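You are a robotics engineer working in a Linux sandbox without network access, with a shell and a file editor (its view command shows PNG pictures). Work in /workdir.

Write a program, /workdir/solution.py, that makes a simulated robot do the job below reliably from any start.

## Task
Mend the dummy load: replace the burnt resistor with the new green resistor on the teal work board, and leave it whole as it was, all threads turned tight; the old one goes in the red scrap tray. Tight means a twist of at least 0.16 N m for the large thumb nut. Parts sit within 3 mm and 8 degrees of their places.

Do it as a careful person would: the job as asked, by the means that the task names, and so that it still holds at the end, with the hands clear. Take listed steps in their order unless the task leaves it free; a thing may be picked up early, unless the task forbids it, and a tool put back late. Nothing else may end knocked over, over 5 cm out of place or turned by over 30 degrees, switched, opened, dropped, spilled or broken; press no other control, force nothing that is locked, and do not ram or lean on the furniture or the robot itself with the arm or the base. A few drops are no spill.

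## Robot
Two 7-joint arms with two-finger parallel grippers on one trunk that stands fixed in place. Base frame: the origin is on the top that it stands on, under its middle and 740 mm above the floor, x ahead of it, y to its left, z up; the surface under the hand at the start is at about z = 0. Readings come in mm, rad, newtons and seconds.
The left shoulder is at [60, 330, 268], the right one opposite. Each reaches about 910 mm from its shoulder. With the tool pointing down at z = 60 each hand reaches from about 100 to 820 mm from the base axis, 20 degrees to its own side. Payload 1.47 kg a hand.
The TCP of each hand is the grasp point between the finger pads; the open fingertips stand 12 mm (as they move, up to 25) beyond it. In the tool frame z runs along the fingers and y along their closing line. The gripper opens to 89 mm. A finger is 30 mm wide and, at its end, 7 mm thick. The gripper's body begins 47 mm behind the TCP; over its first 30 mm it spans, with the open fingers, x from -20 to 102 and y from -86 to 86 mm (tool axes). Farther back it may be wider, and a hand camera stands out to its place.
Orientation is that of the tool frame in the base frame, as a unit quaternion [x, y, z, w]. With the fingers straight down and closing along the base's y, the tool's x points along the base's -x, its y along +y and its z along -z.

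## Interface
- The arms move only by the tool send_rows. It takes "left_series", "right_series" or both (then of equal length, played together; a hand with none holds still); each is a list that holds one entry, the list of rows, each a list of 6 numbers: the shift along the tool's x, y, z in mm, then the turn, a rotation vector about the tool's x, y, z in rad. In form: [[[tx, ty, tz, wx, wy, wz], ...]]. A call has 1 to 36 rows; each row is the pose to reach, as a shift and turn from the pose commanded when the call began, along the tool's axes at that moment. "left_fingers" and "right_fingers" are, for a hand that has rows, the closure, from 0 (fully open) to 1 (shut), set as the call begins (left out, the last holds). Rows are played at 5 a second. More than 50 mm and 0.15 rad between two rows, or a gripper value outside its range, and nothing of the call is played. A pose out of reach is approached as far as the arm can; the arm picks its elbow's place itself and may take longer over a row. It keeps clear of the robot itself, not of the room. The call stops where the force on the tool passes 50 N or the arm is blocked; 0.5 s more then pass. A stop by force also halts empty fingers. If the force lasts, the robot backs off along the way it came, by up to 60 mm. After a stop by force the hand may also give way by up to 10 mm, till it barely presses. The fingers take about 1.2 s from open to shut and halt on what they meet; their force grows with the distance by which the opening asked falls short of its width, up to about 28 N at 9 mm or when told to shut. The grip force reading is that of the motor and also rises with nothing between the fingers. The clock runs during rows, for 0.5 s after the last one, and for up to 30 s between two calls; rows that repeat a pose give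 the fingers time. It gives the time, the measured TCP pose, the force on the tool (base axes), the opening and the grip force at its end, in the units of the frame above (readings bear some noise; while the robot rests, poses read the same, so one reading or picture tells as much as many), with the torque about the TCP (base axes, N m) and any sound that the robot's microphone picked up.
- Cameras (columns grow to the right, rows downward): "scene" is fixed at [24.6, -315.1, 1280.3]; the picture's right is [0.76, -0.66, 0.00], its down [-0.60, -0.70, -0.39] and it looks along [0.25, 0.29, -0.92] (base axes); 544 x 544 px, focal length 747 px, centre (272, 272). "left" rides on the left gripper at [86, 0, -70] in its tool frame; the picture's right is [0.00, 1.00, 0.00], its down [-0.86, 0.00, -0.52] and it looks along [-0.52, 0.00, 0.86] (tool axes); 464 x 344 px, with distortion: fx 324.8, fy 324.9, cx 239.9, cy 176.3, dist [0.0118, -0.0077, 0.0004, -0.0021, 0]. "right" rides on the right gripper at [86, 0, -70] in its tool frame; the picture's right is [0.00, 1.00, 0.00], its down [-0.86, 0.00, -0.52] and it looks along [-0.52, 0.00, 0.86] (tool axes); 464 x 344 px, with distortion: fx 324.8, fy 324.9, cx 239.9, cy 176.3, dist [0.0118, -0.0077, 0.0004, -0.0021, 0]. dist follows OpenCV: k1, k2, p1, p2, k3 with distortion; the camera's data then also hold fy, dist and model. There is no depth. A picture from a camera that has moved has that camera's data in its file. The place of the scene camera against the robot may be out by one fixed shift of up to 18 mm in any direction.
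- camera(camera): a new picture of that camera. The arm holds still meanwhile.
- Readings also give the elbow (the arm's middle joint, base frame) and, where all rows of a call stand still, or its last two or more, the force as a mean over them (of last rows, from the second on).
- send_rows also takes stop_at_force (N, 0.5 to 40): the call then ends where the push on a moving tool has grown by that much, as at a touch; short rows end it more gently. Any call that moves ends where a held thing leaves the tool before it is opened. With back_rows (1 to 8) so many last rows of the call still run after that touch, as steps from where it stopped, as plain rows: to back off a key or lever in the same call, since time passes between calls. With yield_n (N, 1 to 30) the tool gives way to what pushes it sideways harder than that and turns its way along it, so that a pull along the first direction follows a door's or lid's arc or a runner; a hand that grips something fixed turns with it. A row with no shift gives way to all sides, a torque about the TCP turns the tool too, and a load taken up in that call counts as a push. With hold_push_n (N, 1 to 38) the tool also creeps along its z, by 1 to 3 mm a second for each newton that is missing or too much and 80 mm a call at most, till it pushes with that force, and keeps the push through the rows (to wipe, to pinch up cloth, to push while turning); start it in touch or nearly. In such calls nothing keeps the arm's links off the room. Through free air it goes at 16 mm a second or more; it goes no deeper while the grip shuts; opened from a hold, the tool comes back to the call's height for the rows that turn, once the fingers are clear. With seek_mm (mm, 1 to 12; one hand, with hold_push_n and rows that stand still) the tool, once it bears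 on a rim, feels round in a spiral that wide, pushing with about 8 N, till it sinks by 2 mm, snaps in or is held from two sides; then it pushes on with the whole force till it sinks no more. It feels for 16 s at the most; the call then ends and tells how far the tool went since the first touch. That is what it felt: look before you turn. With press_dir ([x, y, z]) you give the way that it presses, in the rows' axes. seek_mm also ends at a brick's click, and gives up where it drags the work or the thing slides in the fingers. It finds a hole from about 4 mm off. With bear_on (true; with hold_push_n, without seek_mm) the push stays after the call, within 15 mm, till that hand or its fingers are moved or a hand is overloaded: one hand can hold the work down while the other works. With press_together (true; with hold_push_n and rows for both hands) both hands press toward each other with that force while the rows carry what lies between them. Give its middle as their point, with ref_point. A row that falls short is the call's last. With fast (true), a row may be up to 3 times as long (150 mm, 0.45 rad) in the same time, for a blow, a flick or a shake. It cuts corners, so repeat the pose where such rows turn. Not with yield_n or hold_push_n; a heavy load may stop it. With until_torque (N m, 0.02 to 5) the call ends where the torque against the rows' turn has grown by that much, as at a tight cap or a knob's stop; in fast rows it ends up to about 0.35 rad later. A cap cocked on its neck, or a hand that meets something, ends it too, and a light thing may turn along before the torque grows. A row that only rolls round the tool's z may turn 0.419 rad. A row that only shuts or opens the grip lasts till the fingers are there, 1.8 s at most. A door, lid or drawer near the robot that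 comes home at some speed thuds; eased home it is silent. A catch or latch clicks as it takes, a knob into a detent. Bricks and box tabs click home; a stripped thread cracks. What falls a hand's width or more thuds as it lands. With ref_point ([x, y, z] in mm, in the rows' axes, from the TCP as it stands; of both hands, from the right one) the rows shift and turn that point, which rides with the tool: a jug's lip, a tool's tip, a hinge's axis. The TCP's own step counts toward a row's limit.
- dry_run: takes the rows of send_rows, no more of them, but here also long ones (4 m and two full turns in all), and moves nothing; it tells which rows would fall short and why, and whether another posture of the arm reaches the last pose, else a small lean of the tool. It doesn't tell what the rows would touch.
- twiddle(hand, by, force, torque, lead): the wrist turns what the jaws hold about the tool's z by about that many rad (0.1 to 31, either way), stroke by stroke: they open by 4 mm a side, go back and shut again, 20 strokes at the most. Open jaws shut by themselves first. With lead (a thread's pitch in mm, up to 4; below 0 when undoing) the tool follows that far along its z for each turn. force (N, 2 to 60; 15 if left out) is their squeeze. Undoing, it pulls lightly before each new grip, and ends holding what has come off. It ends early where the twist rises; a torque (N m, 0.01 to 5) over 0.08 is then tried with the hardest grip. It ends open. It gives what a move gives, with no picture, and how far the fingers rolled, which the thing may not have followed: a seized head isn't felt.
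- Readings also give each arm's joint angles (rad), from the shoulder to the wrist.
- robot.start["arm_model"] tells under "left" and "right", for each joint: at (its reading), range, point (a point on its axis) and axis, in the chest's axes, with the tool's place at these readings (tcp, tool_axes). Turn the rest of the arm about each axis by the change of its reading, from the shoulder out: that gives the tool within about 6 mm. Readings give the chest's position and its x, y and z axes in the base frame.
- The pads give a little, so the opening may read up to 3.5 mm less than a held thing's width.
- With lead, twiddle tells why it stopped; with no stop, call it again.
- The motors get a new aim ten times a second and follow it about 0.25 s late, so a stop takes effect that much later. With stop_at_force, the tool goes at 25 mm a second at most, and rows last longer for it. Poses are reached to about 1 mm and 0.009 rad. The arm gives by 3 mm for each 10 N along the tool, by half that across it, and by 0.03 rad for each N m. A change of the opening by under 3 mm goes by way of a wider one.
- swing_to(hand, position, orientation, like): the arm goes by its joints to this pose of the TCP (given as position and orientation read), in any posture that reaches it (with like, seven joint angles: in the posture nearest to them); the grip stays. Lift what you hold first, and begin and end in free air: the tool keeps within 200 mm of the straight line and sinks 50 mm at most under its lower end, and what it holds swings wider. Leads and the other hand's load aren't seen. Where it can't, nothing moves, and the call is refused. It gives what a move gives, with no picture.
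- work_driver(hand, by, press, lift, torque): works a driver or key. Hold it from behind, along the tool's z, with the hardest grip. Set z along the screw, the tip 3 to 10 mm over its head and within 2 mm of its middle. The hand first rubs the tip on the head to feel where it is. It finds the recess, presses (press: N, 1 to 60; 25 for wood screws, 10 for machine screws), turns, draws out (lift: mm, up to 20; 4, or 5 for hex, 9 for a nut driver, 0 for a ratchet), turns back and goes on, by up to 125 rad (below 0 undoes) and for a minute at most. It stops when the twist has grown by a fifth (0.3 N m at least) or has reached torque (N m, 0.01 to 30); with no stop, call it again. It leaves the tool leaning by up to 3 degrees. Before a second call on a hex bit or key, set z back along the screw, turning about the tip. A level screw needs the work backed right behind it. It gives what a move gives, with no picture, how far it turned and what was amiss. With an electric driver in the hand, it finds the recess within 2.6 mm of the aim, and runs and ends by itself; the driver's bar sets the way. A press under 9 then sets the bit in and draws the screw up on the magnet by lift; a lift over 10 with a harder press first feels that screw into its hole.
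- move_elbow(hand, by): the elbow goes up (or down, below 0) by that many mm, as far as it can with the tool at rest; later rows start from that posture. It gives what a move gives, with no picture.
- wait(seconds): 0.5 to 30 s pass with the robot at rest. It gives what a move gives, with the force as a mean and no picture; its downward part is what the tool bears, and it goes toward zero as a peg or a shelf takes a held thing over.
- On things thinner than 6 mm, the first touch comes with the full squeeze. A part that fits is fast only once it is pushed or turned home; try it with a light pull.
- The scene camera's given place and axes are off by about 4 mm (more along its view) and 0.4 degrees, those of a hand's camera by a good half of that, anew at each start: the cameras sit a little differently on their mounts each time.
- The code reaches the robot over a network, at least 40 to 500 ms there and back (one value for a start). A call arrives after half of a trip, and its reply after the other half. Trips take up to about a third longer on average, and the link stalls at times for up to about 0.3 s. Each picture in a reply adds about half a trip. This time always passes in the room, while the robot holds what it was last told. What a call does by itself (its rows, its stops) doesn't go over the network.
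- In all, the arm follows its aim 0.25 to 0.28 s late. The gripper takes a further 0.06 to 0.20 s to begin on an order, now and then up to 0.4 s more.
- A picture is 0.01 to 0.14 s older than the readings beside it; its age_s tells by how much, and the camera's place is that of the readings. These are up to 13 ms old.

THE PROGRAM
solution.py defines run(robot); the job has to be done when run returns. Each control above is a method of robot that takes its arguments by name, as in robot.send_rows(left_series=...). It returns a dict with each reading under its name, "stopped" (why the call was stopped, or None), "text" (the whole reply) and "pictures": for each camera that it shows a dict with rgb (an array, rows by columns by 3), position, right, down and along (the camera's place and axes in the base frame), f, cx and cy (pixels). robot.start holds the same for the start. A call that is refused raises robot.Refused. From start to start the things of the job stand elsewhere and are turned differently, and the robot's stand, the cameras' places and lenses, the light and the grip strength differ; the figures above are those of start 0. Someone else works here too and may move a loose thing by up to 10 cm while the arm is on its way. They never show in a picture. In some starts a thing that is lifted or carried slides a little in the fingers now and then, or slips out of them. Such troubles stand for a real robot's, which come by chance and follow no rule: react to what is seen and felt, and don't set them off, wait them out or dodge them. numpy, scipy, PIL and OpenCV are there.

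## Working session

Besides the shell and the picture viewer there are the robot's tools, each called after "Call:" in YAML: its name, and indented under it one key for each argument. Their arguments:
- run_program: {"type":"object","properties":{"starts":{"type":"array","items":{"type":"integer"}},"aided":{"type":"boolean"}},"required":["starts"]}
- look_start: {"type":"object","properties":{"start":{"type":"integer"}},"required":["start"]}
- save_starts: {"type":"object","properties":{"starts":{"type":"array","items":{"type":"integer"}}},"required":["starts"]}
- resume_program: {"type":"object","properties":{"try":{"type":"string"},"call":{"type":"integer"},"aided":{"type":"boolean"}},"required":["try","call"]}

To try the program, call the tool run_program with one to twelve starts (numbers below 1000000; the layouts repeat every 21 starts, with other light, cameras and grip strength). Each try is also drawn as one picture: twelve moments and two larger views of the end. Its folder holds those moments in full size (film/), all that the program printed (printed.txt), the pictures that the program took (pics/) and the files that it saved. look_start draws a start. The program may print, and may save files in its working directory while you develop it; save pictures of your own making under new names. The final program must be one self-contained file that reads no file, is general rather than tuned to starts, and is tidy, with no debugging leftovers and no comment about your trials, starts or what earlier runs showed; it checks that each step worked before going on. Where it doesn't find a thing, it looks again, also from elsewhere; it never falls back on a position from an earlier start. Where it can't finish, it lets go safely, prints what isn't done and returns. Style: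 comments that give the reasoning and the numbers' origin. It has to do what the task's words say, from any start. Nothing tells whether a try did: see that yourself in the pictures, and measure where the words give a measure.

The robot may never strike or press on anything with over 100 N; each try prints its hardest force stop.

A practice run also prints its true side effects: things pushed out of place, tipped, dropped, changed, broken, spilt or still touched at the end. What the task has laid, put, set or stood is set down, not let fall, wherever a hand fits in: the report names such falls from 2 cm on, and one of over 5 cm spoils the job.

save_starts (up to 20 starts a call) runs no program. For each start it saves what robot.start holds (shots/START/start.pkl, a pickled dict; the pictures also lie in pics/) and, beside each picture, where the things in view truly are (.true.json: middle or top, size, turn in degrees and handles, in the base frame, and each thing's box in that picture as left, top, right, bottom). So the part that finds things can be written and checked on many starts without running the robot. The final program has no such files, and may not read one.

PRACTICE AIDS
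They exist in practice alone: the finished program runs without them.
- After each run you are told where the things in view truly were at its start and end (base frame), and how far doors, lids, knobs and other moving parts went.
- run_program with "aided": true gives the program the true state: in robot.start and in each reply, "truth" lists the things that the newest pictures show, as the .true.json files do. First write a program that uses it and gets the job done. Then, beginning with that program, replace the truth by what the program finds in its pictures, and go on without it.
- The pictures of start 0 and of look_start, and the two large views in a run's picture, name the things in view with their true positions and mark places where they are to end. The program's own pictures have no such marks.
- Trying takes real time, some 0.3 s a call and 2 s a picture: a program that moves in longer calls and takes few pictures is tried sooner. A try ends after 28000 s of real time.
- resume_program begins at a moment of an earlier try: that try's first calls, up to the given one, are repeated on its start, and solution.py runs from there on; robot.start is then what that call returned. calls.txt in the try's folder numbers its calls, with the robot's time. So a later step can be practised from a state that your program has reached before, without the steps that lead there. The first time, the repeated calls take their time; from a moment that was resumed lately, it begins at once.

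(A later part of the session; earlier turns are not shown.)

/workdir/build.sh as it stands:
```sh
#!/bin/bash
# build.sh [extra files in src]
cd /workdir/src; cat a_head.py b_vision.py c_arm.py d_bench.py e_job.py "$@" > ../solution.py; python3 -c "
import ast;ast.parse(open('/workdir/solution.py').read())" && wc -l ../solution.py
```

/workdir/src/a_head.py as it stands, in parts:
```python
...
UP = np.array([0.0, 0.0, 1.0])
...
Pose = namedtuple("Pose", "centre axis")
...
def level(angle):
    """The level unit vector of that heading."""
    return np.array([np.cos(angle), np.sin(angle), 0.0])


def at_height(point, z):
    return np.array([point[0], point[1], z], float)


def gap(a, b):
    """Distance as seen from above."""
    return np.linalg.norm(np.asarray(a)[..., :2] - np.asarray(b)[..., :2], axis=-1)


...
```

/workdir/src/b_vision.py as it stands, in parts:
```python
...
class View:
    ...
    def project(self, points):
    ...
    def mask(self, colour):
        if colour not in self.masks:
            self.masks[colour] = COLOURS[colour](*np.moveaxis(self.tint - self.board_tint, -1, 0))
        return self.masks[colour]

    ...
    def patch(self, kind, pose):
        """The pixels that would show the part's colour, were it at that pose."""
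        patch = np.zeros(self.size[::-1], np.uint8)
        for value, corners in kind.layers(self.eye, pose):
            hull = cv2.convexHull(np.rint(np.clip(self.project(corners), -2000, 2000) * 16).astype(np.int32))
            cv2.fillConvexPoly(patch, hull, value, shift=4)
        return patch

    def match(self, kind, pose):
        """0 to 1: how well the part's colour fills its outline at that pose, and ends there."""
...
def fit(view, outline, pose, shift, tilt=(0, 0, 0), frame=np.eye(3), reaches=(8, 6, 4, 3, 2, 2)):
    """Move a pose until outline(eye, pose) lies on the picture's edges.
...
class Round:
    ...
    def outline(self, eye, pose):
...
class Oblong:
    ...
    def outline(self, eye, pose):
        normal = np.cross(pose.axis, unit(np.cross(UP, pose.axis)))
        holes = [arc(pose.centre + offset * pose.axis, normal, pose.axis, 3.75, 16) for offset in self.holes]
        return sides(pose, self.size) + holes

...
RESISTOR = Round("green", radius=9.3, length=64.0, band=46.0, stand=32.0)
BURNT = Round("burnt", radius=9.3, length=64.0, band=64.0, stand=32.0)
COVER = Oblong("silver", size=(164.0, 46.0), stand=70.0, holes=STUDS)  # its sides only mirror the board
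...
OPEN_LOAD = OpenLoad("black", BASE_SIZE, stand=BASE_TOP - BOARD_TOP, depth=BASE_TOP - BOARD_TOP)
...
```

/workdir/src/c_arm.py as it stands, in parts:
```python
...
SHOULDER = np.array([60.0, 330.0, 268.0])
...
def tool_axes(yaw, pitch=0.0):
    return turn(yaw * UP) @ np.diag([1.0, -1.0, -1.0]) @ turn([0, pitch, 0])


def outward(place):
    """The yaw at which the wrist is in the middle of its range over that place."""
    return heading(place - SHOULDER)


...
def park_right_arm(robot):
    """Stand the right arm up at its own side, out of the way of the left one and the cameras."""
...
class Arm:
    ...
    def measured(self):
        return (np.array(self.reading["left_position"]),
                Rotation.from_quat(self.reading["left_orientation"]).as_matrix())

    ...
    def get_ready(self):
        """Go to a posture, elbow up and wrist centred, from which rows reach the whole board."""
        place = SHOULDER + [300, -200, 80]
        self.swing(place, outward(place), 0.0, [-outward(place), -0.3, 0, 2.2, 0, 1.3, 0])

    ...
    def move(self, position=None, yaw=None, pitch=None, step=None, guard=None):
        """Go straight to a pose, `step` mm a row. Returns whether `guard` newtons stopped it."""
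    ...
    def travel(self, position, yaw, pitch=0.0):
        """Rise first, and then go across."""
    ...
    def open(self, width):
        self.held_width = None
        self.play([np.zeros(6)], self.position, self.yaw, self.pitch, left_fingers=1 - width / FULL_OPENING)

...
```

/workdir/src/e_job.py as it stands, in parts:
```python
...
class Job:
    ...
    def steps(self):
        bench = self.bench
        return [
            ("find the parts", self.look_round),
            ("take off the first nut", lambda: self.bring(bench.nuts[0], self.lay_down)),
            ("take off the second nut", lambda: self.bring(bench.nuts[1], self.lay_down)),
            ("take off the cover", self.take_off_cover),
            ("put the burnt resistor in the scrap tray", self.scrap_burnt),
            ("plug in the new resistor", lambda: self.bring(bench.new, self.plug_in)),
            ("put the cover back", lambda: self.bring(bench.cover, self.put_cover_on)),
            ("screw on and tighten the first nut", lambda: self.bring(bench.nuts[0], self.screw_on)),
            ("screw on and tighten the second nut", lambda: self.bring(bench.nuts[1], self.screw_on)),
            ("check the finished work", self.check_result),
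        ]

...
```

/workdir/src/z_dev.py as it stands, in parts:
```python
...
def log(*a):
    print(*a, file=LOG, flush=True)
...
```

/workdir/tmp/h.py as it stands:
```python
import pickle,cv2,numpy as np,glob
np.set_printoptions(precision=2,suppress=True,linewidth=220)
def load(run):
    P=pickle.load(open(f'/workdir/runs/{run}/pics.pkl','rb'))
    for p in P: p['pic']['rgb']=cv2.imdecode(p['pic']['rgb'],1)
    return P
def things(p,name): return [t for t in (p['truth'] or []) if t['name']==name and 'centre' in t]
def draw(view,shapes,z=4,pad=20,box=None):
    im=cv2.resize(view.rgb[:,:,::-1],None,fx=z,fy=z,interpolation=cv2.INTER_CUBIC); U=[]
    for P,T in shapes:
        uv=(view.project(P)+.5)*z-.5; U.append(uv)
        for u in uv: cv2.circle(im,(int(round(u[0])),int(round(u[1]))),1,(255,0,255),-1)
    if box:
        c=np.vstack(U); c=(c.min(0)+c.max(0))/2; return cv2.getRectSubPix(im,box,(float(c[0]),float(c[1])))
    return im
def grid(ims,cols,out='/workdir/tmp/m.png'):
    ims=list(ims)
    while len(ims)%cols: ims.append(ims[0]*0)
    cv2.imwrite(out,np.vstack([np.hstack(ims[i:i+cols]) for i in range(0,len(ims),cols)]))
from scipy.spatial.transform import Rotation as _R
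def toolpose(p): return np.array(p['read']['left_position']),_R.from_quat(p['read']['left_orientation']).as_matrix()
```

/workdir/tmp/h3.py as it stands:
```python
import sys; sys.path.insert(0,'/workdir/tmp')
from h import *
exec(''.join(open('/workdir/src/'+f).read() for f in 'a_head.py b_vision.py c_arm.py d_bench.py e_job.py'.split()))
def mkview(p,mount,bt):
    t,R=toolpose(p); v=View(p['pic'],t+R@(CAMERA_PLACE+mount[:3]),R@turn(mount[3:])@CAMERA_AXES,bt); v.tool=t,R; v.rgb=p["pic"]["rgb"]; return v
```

```bash
cd /workdir; cat > tmp/t23.py <<'E'
from h3 import *
import os
ims=[]
for run in sorted(glob.glob('/workdir/runs/01[01]_start*')):
    run=os.path.basename(run)
    P=load(run); mount,bt,ch=pickle.load(open(f'/workdir/runs/{run}/state.pkl','rb'))
    out=[]
    for i,p in enumerate(P):
        if 'cover_on>insert>measure_grip' in p['tag']:
            v=mkview(p,mount,bt); t,R=v.tool
            T=things(p,'vented cover')[0]; c=np.array(T['centre'])+35*UP
            centre,axis=c+[.5,.3,0],R[:,0]
            ms=[v.match(COVER,Pose(centre-s*UP,axis)) for s in np.arange(-9,27,1.5)]
            sl=np.arange(-9,27,1.5)[np.argmax(ms)]
            pose,s=fit(v,COVER.outline,Pose(centre-sl*UP,axis),(1,1,3),(0,0,1),R,(6,4,3,2,2))
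            pose2,s2=fit(v,COVER.outline,Pose(centre,axis),(1,1,3),(0,0,1),R,(6,4,3,2,2))
            out.append('sl %.1f m %.2f s %.2f s0 %.2f'%(sl,max(ms),s,s2))
            if run=='011_start24' and i==37:
                ims.append(draw(v,COVER.outline(v.eye,pose),z=1.5)); ims.append(cv2.resize(np.dstack([v.mask('silver')*255]*3).astype(np.uint8),None,fx=1.5,fy=1.5))
    print(run,out)
grid(ims,2)
E
python tmp/t23.py
```

```text
010_start0 ['sl 4.5 m 0.94 s 0.48 s0 0.98', 'sl 1.5 m 0.96 s 1.00 s0 1.00']
010_start10 []
010_start8 ['sl 3.0 m 0.88 s 0.82 s0 0.91', 'sl 3.0 m 0.91 s 0.90 s0 0.90']
011_start10 ['sl 0.0 m 0.95 s 1.00 s0 1.00', 'sl 0.0 m 0.96 s 1.00 s0 1.00']
011_start22 ['sl 1.5 m 0.96 s 0.93 s0 0.93', 'sl 1.5 m 0.95 s 0.98 s0 0.98']
011_start23 ['sl 4.5 m 0.94 s 0.36 s0 1.00', 'sl 1.5 m 0.96 s 0.98 s0 0.98']
011_start24 ['sl 4.5 m 0.91 s 0.54 s0 0.88', 'sl 4.5 m 0.92 s 0.52 s0 0.91', 'sl 1.5 m 0.95 s 0.97 s0 0.96']
011_start25 ['sl 3.0 m 0.93 s 0.97 s0 0.97', 'sl 1.5 m 0.93 s 0.97 s0 0.97']
011_start26 ['sl 3.0 m 0.95 s 0.93 s0 0.94', 'sl 3.0 m 0.95 s 0.94 s0 0.94']
011_start27 []
011_start28 ['sl 3.0 m 0.95 s 1.00 s0 1.00', 'sl 3.0 m 0.91 s 0.95 s0 0.95']
011_start30 ['sl 3.0 m 0.94 s 0.95 s0 0.95', 'sl 3.0 m 0.94 s 0.93 s0 0.93']
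011_start32 []
011_start33 ['sl 0.0 m 0.96 s 0.86 s0 0.86', 'sl 1.5 m 0.96 s 0.93 s0 0.93', 'sl 1.5 m 0.95 s 0.93 s0 0.91']
011_start37 ['sl 1.5 m 0.94 s 0.95 s0 0.95', 'sl 1.5 m 0.94 s 0.97 s0 0.97']
```

View /workdir/tmp/m.png

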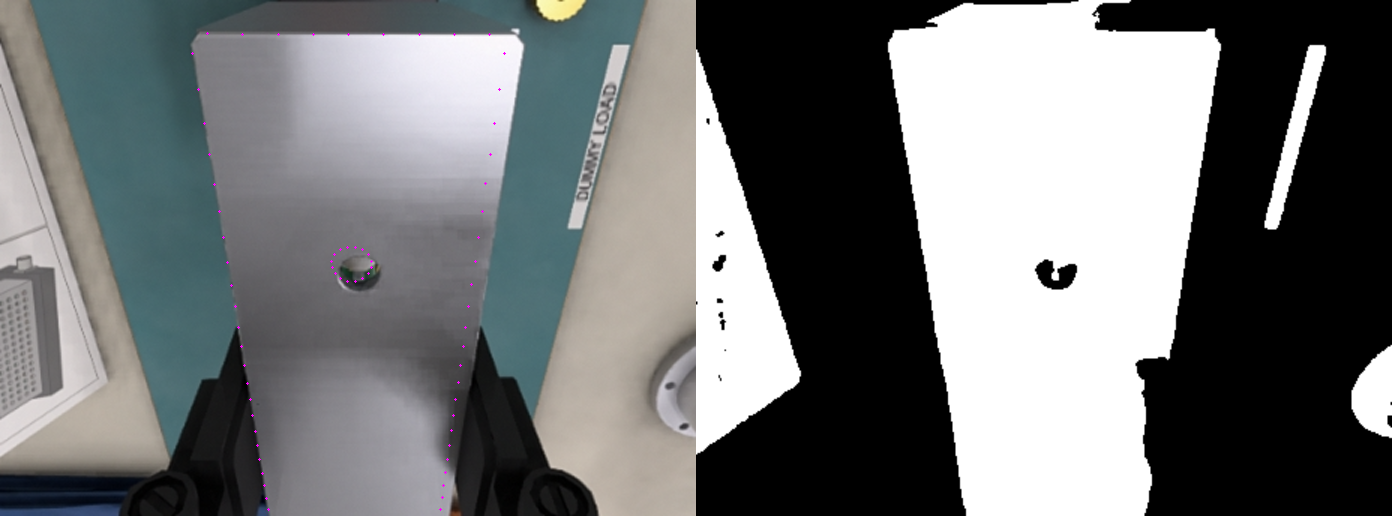

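```bash
cd /workdir; cat > src/x_reach.py <<'E'

def run(robot):
    f=open('log.txt','w')
    job=Job(robot); arm=job.arm
    park_right_arm(robot); arm.get_ready()
    def rows(goal,count=12):
        start=np.r_[arm.position,arm.yaw,arm.pitch]; back=tool_axes(arm.yaw,arm.pitch).T
        mid=np.r_[goal[:2],215,goal[3:]]
        W=[start+(mid-start)*k/count for k in range(1,count+1)]+[mid+(goal-mid)*k/3 for k in (1,2,3)]
        return [np.r_[back@(w[:3]-start[:3]),Rotation.from_matrix(back@tool_axes(*w[3:])).as_rotvec()].tolist() for w in W]
    first=True
    for head in (-65,-35,0):
      for dist in (250,330,410,490,570,650):
        place=at_height(SHOULDER+dist*level(np.radians(head)),35)
        line=[]
        for pitch in (-30,30,60):
            s=''
            for t in (-135,-90,-45,0,45,90,135):
                r=robot.dry_run(left_series=[rows(np.r_[place,outward(place)+np.radians(t),np.radians(pitch)])])
                if first: print(r.keys(),r['text'][:300],file=f); first=False
                ok='short' not in r['text'] or 'no row' in r['text']
                print('   ',head,dist,pitch,t,r['stopped'] if 'stopped' in r else None,r['text'][:260].replace('\n','|'),file=f,flush=True)
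    place=np.array([250.,200,60])
    arm.move(at_height(place,215),outward(place))
    for w in (89,64,47,36,25,19,10):
        arm.open(w); arm.move(at_height(place,45)); arm.move(at_height(place,10),step=2,guard=3)
        print('tip',w,arm.reading['left_width'],arm.measured()[0][2]-9,arm.reading['left_wrist_force'],file=f,flush=True)
        arm.move(at_height(place,50))
    arm.open(25)
    place=np.array([470.,220,60]); arm.travel(at_height(place,215),outward(place))
    for p in (-30,0,30,60):
        arm.move(at_height(place,100),outward(place),np.radians(p)); arm.move(at_height(place,50)); arm.move(at_height(place,10),step=2,guard=3)
        print('pitch',p,arm.measured()[0][2]-9,arm.reading['left_wrist_force'],arm.reading['left_wrist_torque'],arm.reading['left_joint angles'],arm.reading['left_elbow'],file=f,flush=True)
        arm.move(at_height(place,100))
E
./build.sh x_reach.py
```

```text
1289 ../solution.py
```

Call:
run_program:
  starts: [0]
  aided: true

```text
start 0: the program ran to its end; ended at 94 s after 428 calls; force stops 0; side effects: none; picture: runs/012_start0/film.png
truly, at the start (base frame, mm): green resistor middle [233.0, -31.0, 41.0], turned -142.0 degrees; vented cover middle [364.0, 86.0, 68.0], turned -90.0 degrees; large thumb nut middle [364.0, 129.0, 110.0], turned -90.0 degrees; large thumb nut middle [364.0, 43.0, 110.0], turned -90.0 degrees; red scrap tray top [439.0, -119.0, 13.0], turned 90.0 degrees; red scrap tray middle [439.0, -119.0, 22.0], turned -90.0 degrees; dummy load base middle [364.0, 78.0, 64.0], turned -90.0 degrees; teal work board middle [374.0, 86.0, 12.0], turned -90.0 degrees; green t-shirt middle [328.0, -368.0, 42.0], its own corners (two of the hem, then the upper outer ends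) [[292.0, -247.0, 2.0], [195.0, -401.0, 11.0], [265.0, -426.0, 11.0], [342.0, -315.0, 1.0]], the middle of its top edge [277.0, -473.0, 8.0], 12% lying open; dummy load leaflet middle [661.0, 74.0, 133.0], turned -87.0 degrees
truly, at the end (base frame, mm): green resistor middle [233.0, -31.0, 41.0], turned -142.0 degrees; vented cover middle [364.0, 86.0, 68.0], turned -90.0 degrees; large thumb nut middle [364.0, 129.0, 110.0], turned -90.0 degrees; large thumb nut middle [364.0, 43.0, 110.0], turned -90.0 degrees; red scrap tray top [439.0, -119.0, 13.0], turned 90.0 degrees; dummy load base middle [364.0, 78.0, 64.0], turned -90.0 degrees; teal work board middle [374.0, 86.0, 12.0], turned -90.0 degrees; dummy load leaflet middle [668.0, 74.0, 133.0], turned -89.0 degrees; folded blue t-shirt middle [583.0, 537.0, 29.0], turned -89.0 degrees; red scrap tray middle [439.0, -119.0, 22.0], turned -90.0 degrees; folded blue t-shirt middle [588.0, 543.0, 10.0], turned -91.0 degrees; orange t-shirt middle [278.0, 548.0, 51.0], its own corners (two of the hem, then the upper outer ends) [[279.0, 634.0, 1.0], [250.0, 596.0, 2.0], [187.0, 470.0, 1.0], [208.0, 614.0, 1.0]], the middle of its top edge [241.0, 494.0, 77.0], 11% lying open
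```

```bash
cd /workdir; head -4 runs/012_start0/log.txt | cut -c1-500; grep -E "^(tip|pitch)" runs/012_start0/log.txt; grep "^   " runs/012_start0/log.txt | cut -d' ' -f9- | sed 's/[0-9.]\+/N/g' | sort | uniq -c | sort -rn | head -12 | cut -c1-300
```

```text
dict_keys(['stopped', 'text', 'every row is in reach', 'truth', 'pictures']) every row is in reach
    -65 250 -30 -135 None every row is in reach
    -65 250 -30 -90 None every row is in reach
    -65 250 -30 -45 None every row is in reach
tip 89 88.9 19.1 [1.2, -0.2, 0.7]
tip 64 64.0 20.3 [-0.1, -0.3, 1.2]
tip 47 46.7 23.200000000000003 [-0.3, 1.0, 1.1]
tip 36 36.1 24.799999999999997 [0.2, -0.5, 0.3]
tip 25 24.8 25.1 [0.3, 0.4, 0.7]
tip 19 18.7 25.4 [0.3, -0.6, -0.1]
tip 10 9.8 25.1 [-0.1, -0.8, 0.4]
pitch -30 39.3 [-0.4, 0.3, 0.0] [0.01, 0.0, 0.01] [0.387, 0.515, -0.138, 1.878, 0.063, 1.269, -0.051] [237.7, 264.2, 497.7]
pitch 0 25.200000000000003 [0.0, -0.6, -0.3] [-0.01, 0.0, -0.02] [0.396, 0.22, -0.127, 2.416, 0.059, 0.513, -0.042] [168.6, 292.1, 542.5]
pitch 30 29.200000000000003 [-0.8, 0.5, 1.0] [0.02, 0.0, 0.04] [0.143, 0.211, 0.14, 2.798, 0.086, -0.389, -0.077] [169.6, 309.7, 540.0]
pitch 60 25.5 [-0.3, 0.8, 0.4] [0.02, -0.02, 0.03] [0.033, 0.81, 0.211, 2.779, 0.005, -1.475, -0.176] [308.4, 311.8, 434.7]
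    329 None every row is in reach
      6 None left hand would fall short: row N, N, N, N, N (row N: the arm is stretched; short by N mm and N rad; no clear posture reaches the last pose from here)
      4 None left hand would fall short: row N (row N: the arm would meet the robot's body; short by N mm and N rad; another posture of the arm reaches the last pose)
      3 None left hand would fall short: row N, N, N, N (row N: the arm is stretched; short by N mm and N rad; no clear posture reaches the last pose from here; it does with the tool turned by [N, -N, -N] rad about the base axes)
      3 None left hand would fall short: row N, N, N, N (row N: the arm is stretched; short by N mm and N rad; no clear posture reaches the last pose from here; it does with the tool turned by [-N, -N, N] rad about the base axes)
      3 None left hand would fall short: row N, N, N (row N: joint N, N at its end (N is at the shoulder); short by N mm and N rad; another posture of the arm reaches the last pose)
      3 None left hand would fall short: row N, N (row N: the arm would meet the robot's body; short by N mm and N rad; another posture of the arm reaches the last pose)
      3 None left hand would fall short: row N (row N: the arm is stretched; short by N mm and N rad; another posture of the arm reaches the last pose)
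      2 None left hand would fall short: row N, N, N, N, N, N (row N: the arm is stretched; short by N mm and N rad; no clear posture reaches the last pose from here; it does with the tool turned by [N, -N, N] rad about the base axes)
      2 None left hand would fall short: row N, N, N, N, N, N (row N: the arm is stretched; short by N mm and N rad; no clear posture reaches the last pose from here; it does with the tool turned by [-N, -N, N] rad about the base axes)
      2 None left hand would fall short: row N, N, N, N, N (row N: the arm is stretched; short by N mm and N rad; no clear posture reaches the last pose from here; it does with the tool turned by [N, -N, -N] rad about the base axes)
      2 None left hand would fall short: row N, N, N, N, N (row N: the arm is stretched; short by N mm and N rad; no clear posture reaches the last pose from here; it does with the tool turned by [-N, -N, N] rad about the base axes)
```

View /workdir/runs/012_start0/film.png

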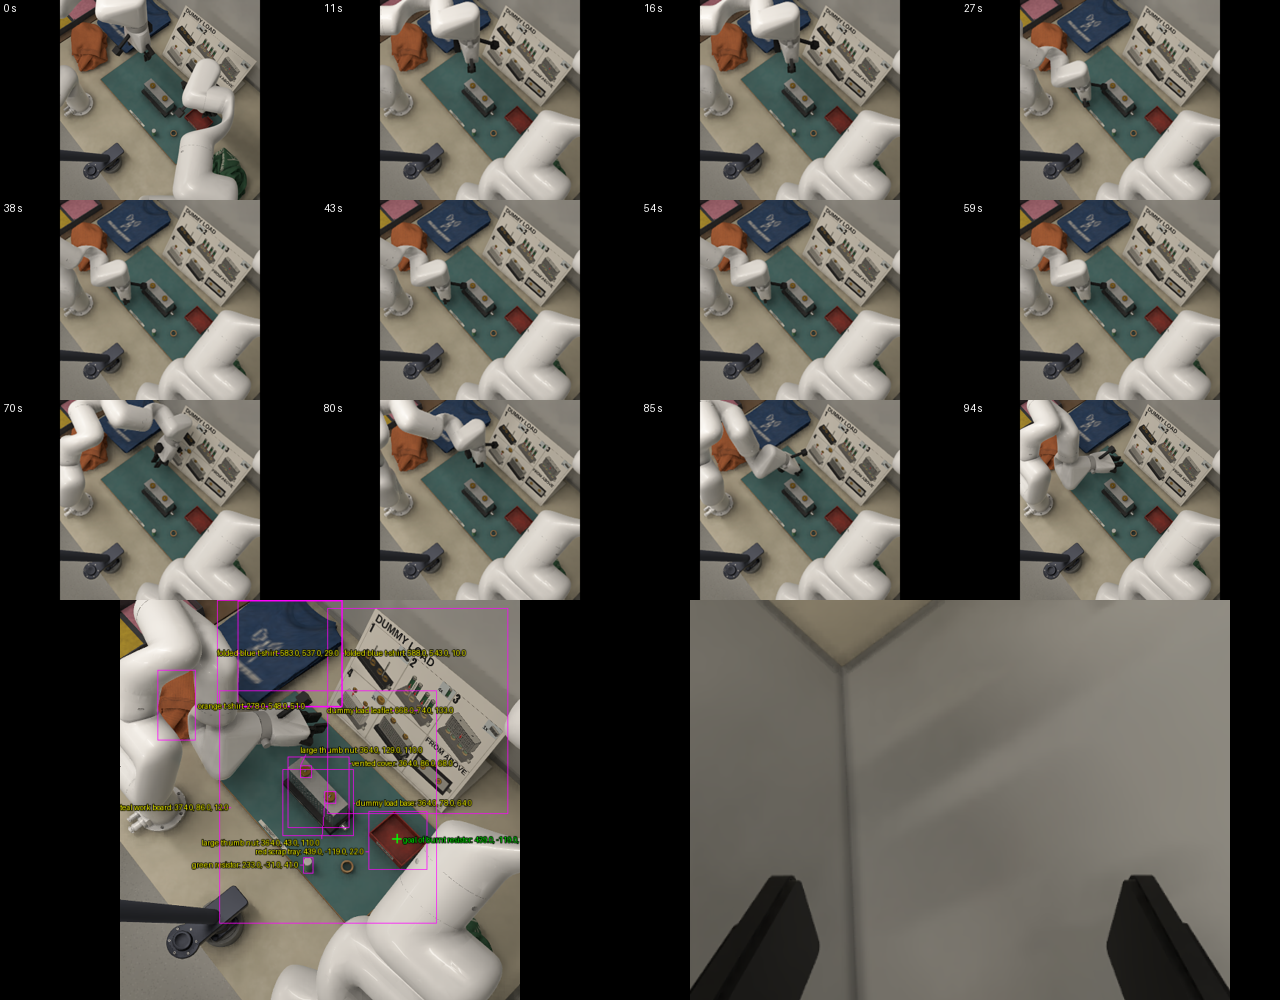

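```bash
cd /workdir; cat > tmp/t24.py <<'E'
from h3 import *
import os
S={'green':[], 'burnt':[], 'board':[], 'base':[]}; ims=[]; ims2=[]
for run in sorted(glob.glob('/workdir/runs/01[01]_start*')):
    run=os.path.basename(run)
    P=load(run); mount,bt,ch=pickle.load(open(f'/workdir/runs/{run}/state.pkl','rb'))
    done=set()
    for i,p in enumerate(P):
        t,R=toolpose(p)
        for name,key,kind in (('green resistor','green',RESISTOR),('burnt resistor','burnt',BURNT)):
            for T in things(p,name):
                c=np.array(T['centre'],float)
                if gap(c,t)>5 or 'confirm' not in p['tag'] or c[2]>50: continue
                v=mkview(p,mount,bt); pose=Pose(c,UP)
                m=v.patch(kind,pose); e=cv2.erode(m,np.ones((3,3),np.uint8))>0
                d=(v.tint-bt)
                S[key].append(d[e])
                if key=='green': S['board'].append(d[(cv2.dilate(m,np.ones((31,31),np.uint8))>cv2.dilate(m,np.ones((7,7),np.uint8)))])
                if key not in done:
                    done.add(key); u=v.project(c); 
                    (ims if key=='green' else ims2).append(cv2.resize(cv2.getRectSubPix(v.rgb[:,:,::-1].copy(),(60,80),tuple(map(float,u))),None,fx=2,fy=2))
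                    print(run,key,np.percentile(d[e],[10,50,90],axis=0).T.round(2).tolist(),'%.2f'%v.match(kind,pose))
        if p['tag'].startswith('scrap_burnt>find>confirm') and 'base' not in done:
            done.add('base'); v=mkview(p,mount,bt); T=things(p,'dummy load base')[0]
            m=v.patch(OPEN_LOAD,Pose(at_height(np.array(T['centre'])+[0,8,0],33),level(np.pi/2))); S['base'].append((v.tint-bt)[cv2.erode(m,np.ones((7,7),np.uint8))>0])
im=np.zeros((700,900,3),np.uint8)
for key,col in (('board',(255,200,0)),('base',(200,200,200)),('green',(0,255,0)),('burnt',(0,80,255))):
    X=np.vstack(S[key]); X=X[np.random.permutation(len(X))[:7000]]
    u=np.clip(((X[:,0]+0.7)*600).astype(int),0,899); w=np.clip(((0.3-X[:,1])*600).astype(int),0,699); im[w,u]=col
for a in np.arange(-0.6,0.8,0.2): cv2.putText(im,'%.1f'%a,(int((a+.7)*600),695),0,.4,(255,255,255)); cv2.putText(im,'%.1f'%a,(0,int((.3-a)*600)),0,.4,(255,255,255))
n=14
row=lambda L:np.hstack((L+[L[0]*0]*n)[:n])
out=np.vstack([row(ims),row(ims2),np.hstack([im,np.zeros((700,120*n-900,3),np.uint8)])]); cv2.imwrite('/workdir/tmp/m.png',out)
E
python tmp/t24.py
```

```text
010_start0 burnt [[0.46, 0.54, 0.83], [-0.25, -0.14, -0.09], [-1.9, -0.63, -0.32]] 0.77
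010_start0 green [[-0.48, -0.44, -0.3], [-0.35, -0.31, -0.22], [-0.83, -0.64, -0.54]] 0.82
010_start10 burnt [[0.47, 0.55, 0.83], [-0.23, -0.13, -0.08], [-1.98, -0.85, -0.02]] 0.71
010_start10 green [[-0.44, -0.4, -0.26], [-0.3, -0.26, -0.18], [-0.86, -0.67, -0.52]] 0.73
010_start8 burnt [[0.47, 0.5, 0.71], [-0.19, -0.14, -0.06], [-1.38, -0.56, -0.38]] 0.86
010_start8 green [[-0.35, -0.3, -0.2], [-0.26, -0.22, -0.15], [-0.72, -0.51, -0.37]] 0.58
011_start10 green [[-0.38, -0.35, -0.25], [-0.23, -0.19, -0.13], [-0.94, -0.74, -0.55]] 0.49
011_start10 burnt [[0.47, 0.53, 0.83], [-0.24, -0.13, -0.07], [-2.0, -0.81, -0.01]] 0.72
011_start22 burnt [[0.46, 0.51, 0.86], [-0.21, -0.13, -0.06], [-1.86, -0.86, -0.12]] 0.72
011_start22 green [[-0.45, -0.41, -0.23], [-0.35, -0.31, -0.23], [-0.77, -0.6, -0.49]] 0.85
011_start23 burnt [[0.47, 0.55, 0.83], [-0.25, -0.14, -0.1], [-1.98, -0.73, -0.31]] 0.76
011_start23 green [[-0.43, -0.37, -0.23], [-0.3, -0.26, -0.18], [-0.87, -0.66, -0.5]] 0.71
011_start24 burnt [[0.47, 0.52, 0.86], [-0.21, -0.13, -0.06], [-1.87, -1.16, -0.12]] 0.71
011_start24 green [[-0.41, -0.34, -0.21], [-0.3, -0.27, -0.18], [-0.72, -0.53, -0.33]] 0.75
011_start25 burnt [[0.46, 0.48, 0.77], [-0.25, -0.13, -0.1], [-1.87, -0.95, -0.18]] 0.80
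011_start25 green [[-0.4, -0.34, -0.23], [-0.32, -0.28, -0.21], [-0.79, -0.61, -0.5]] 0.79
011_start26 burnt [[0.47, 0.54, 0.84], [-0.24, -0.13, -0.08], [-1.92, -0.65, -0.23]] 0.77
011_start26 green [[-0.4, -0.34, -0.16], [-0.34, -0.31, -0.25], [-0.44, -0.28, -0.0]] 0.86
011_start28 burnt [[0.47, 0.49, 0.76], [-0.2, -0.15, -0.05], [-1.72, -0.85, -0.56]] 0.83
011_start28 green [[-0.4, -0.37, -0.27], [-0.34, -0.29, -0.22], [-0.46, -0.3, -0.14]] 0.82
011_start30 burnt [[0.46, 0.52, 0.79], [-0.24, -0.13, -0.09], [-1.95, -0.71, -0.13]] 0.79
011_start30 green [[-0.37, -0.31, -0.21], [-0.34, -0.29, -0.21], [-0.63, -0.44, -0.37]] 0.77
011_start32 burnt [[0.47, 0.53, 0.84], [-0.22, -0.13, -0.06], [-1.87, -0.91, -0.11]] 0.75
011_start32 green [[-0.2, -0.17, -0.11], [-0.13, -0.09, -0.07], [-1.23, -1.04, -0.74]] 0.00
011_start33 burnt [[0.47, 0.53, 0.81], [-0.23, -0.14, -0.09], [-1.96, -0.69, -0.34]] 0.78
011_start33 green [[-0.4, -0.34, -0.22], [-0.31, -0.26, -0.18], [-0.48, -0.33, -0.16]] 0.70
011_start37 green [[-0.37, -0.34, -0.23], [-0.3, -0.28, -0.21], [-0.5, -0.36, -0.18]] 0.81
```

View /workdir/tmp/m.png

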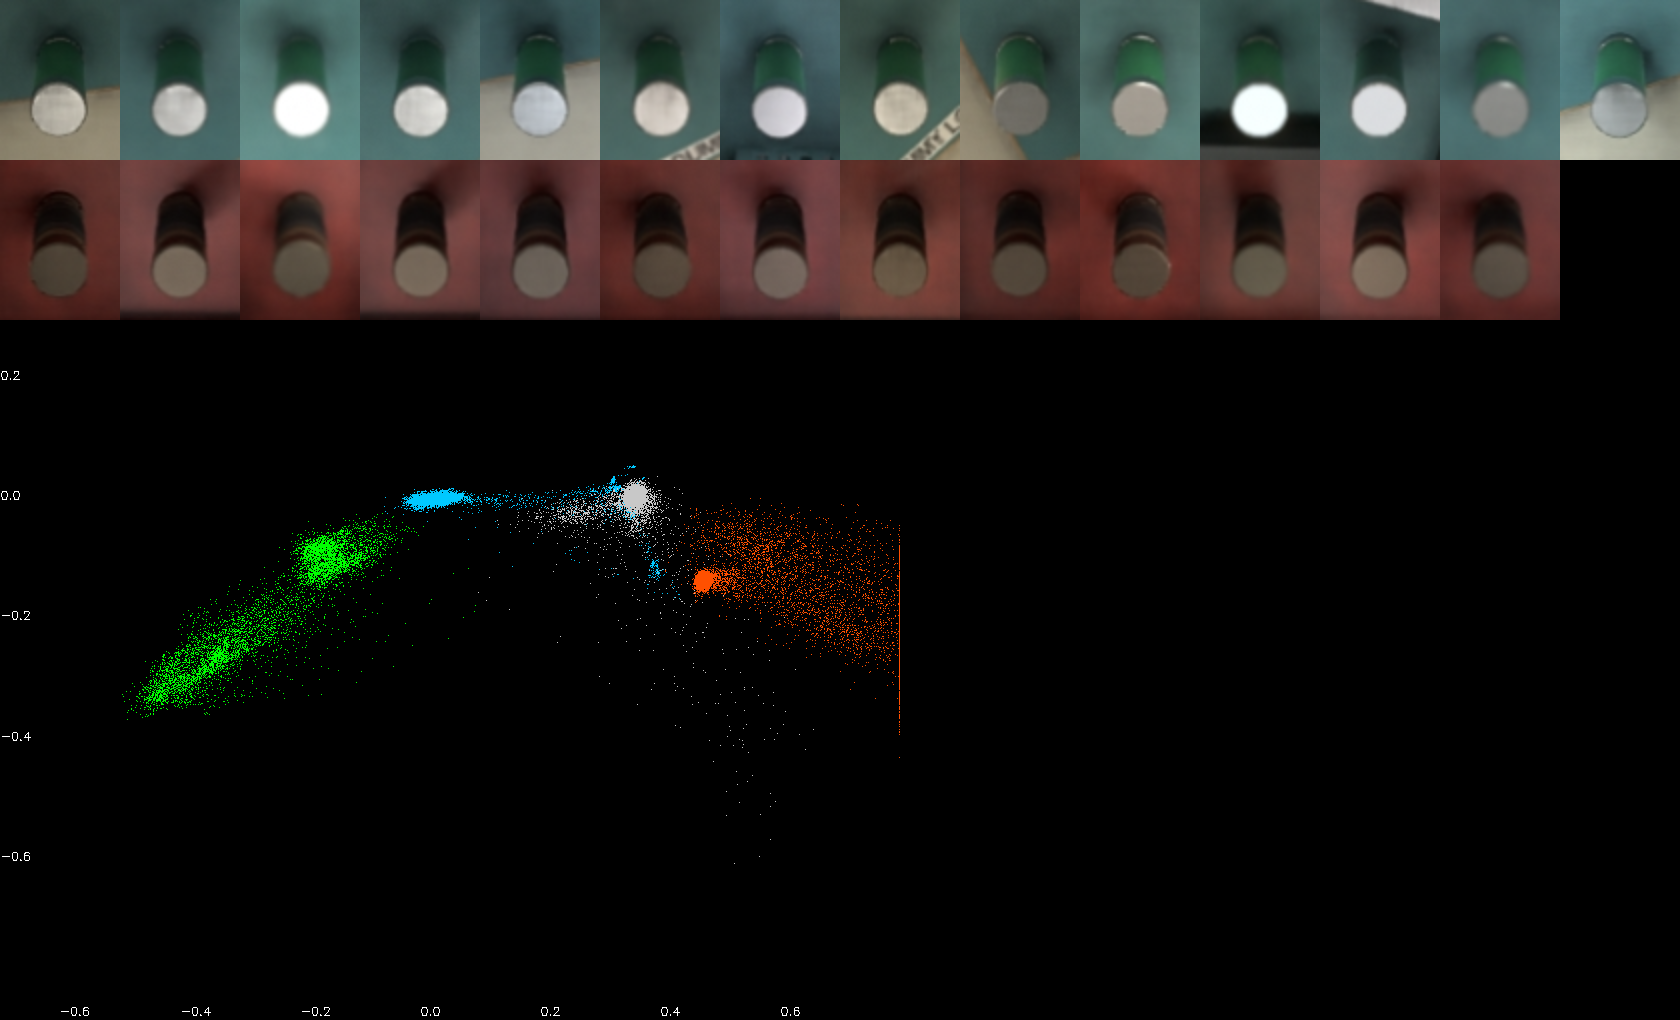

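```bash
cd /workdir; python - <<'E'
import collections
D=collections.OrderedDict()
for l in open('runs/012_start0/log.txt'):
    if l.startswith('    '):
        a=l.split(); D.setdefault((a[0],a[1]),{}).setdefault(a[2],'');D[(a[0],a[1])][a[2]]+='.' if 'every row' in l else ('S' if 'stretched' in l else 'B' if 'body' in l else 'J' if 'joint' in l else '?')
for k,v in D.items(): print(k,v)
import pickle,numpy as np
from scipy.spatial.transform import Rotation as R
s=pickle.load(open('shots/0/start.pkl','rb')); m=s['arm_model']['left']
def fk(q):
    A,t=np.eye(3),np.array(s['chest position'],float); out=[]
    for ax,p,a,b in zip(m['axis'],m['point'],m['at'],q):
        out.append(A@p+t); J=R.from_rotvec(np.array(ax)/np.linalg.norm(ax)*(b-a)).as_matrix(); A,t=A@J,t+A@(p-J@p)
    return np.round(out[3:]),np.round(A@m['tcp']+t)
print(fk([0.033, 0.81, 0.211, 2.779, 0.005, -1.475, -0.176]))
print(fk([0.387, 0.515, -0.138, 1.878, 0.063, 1.269, -0.051]))
E
```

```text
('-65', '250') {'-30': '......B', '30': '...J...', '60': '..BB.B.'}
('-65', '330') {'-30': '.......', '30': '.......', '60': '...B.B.'}
('-65', '410') {'-30': '.......', '30': '.......', '60': '....B..'}
('-65', '490') {'-30': '.......', '30': '.......', '60': '.....?.'}
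('-65', '570') {'-30': '...S...', '30': '.......', '60': 'S....?S'}
('-65', '650') {'-30': '..SSS..', '30': 'S.....S', '60': 'S....?S'}
('-35', '250') {'-30': '.......', '30': '...J...', '60': '..BJ...'}
('-35', '330') {'-30': '.......', '30': '.......', '60': '...B...'}
('-35', '410') {'-30': '.......', '30': '.......', '60': '.......'}
('-35', '490') {'-30': '.......', '30': '.......', '60': '.......'}
('-35', '570') {'-30': '...S...', '30': '.......', '60': 'S.....S'}
('-35', '650') {'-30': '..SSS..', '30': 'S.....S', '60': 'S.....S'}
('0', '250') {'-30': '.......', '30': '...J...', '60': '..BJ...'}
('0', '330') {'-30': '.......', '30': '.......', '60': '...B...'}
('0', '410') {'-30': '.......', '30': '.......', '60': '.......'}
('0', '490') {'-30': '.......', '30': '.......', '60': '.......'}
('0', '570') {'-30': '...S...', '30': '.......', '60': 'S.....S'}
('0', '650') {'-30': '..SSS..', '30': 'S.....S', '60': 'S.....S'}
(array([[307., 311., 433.],
       [225., 273.,  93.],
       [225., 273.,  93.],
       [345., 254., 109.]]), array([470., 220.,  34.]))
(array([[238., 265., 497.],
       [522., 201., 301.],
       [522., 201., 301.],
       [541., 200., 179.]]), array([470., 219.,  48.]))
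```

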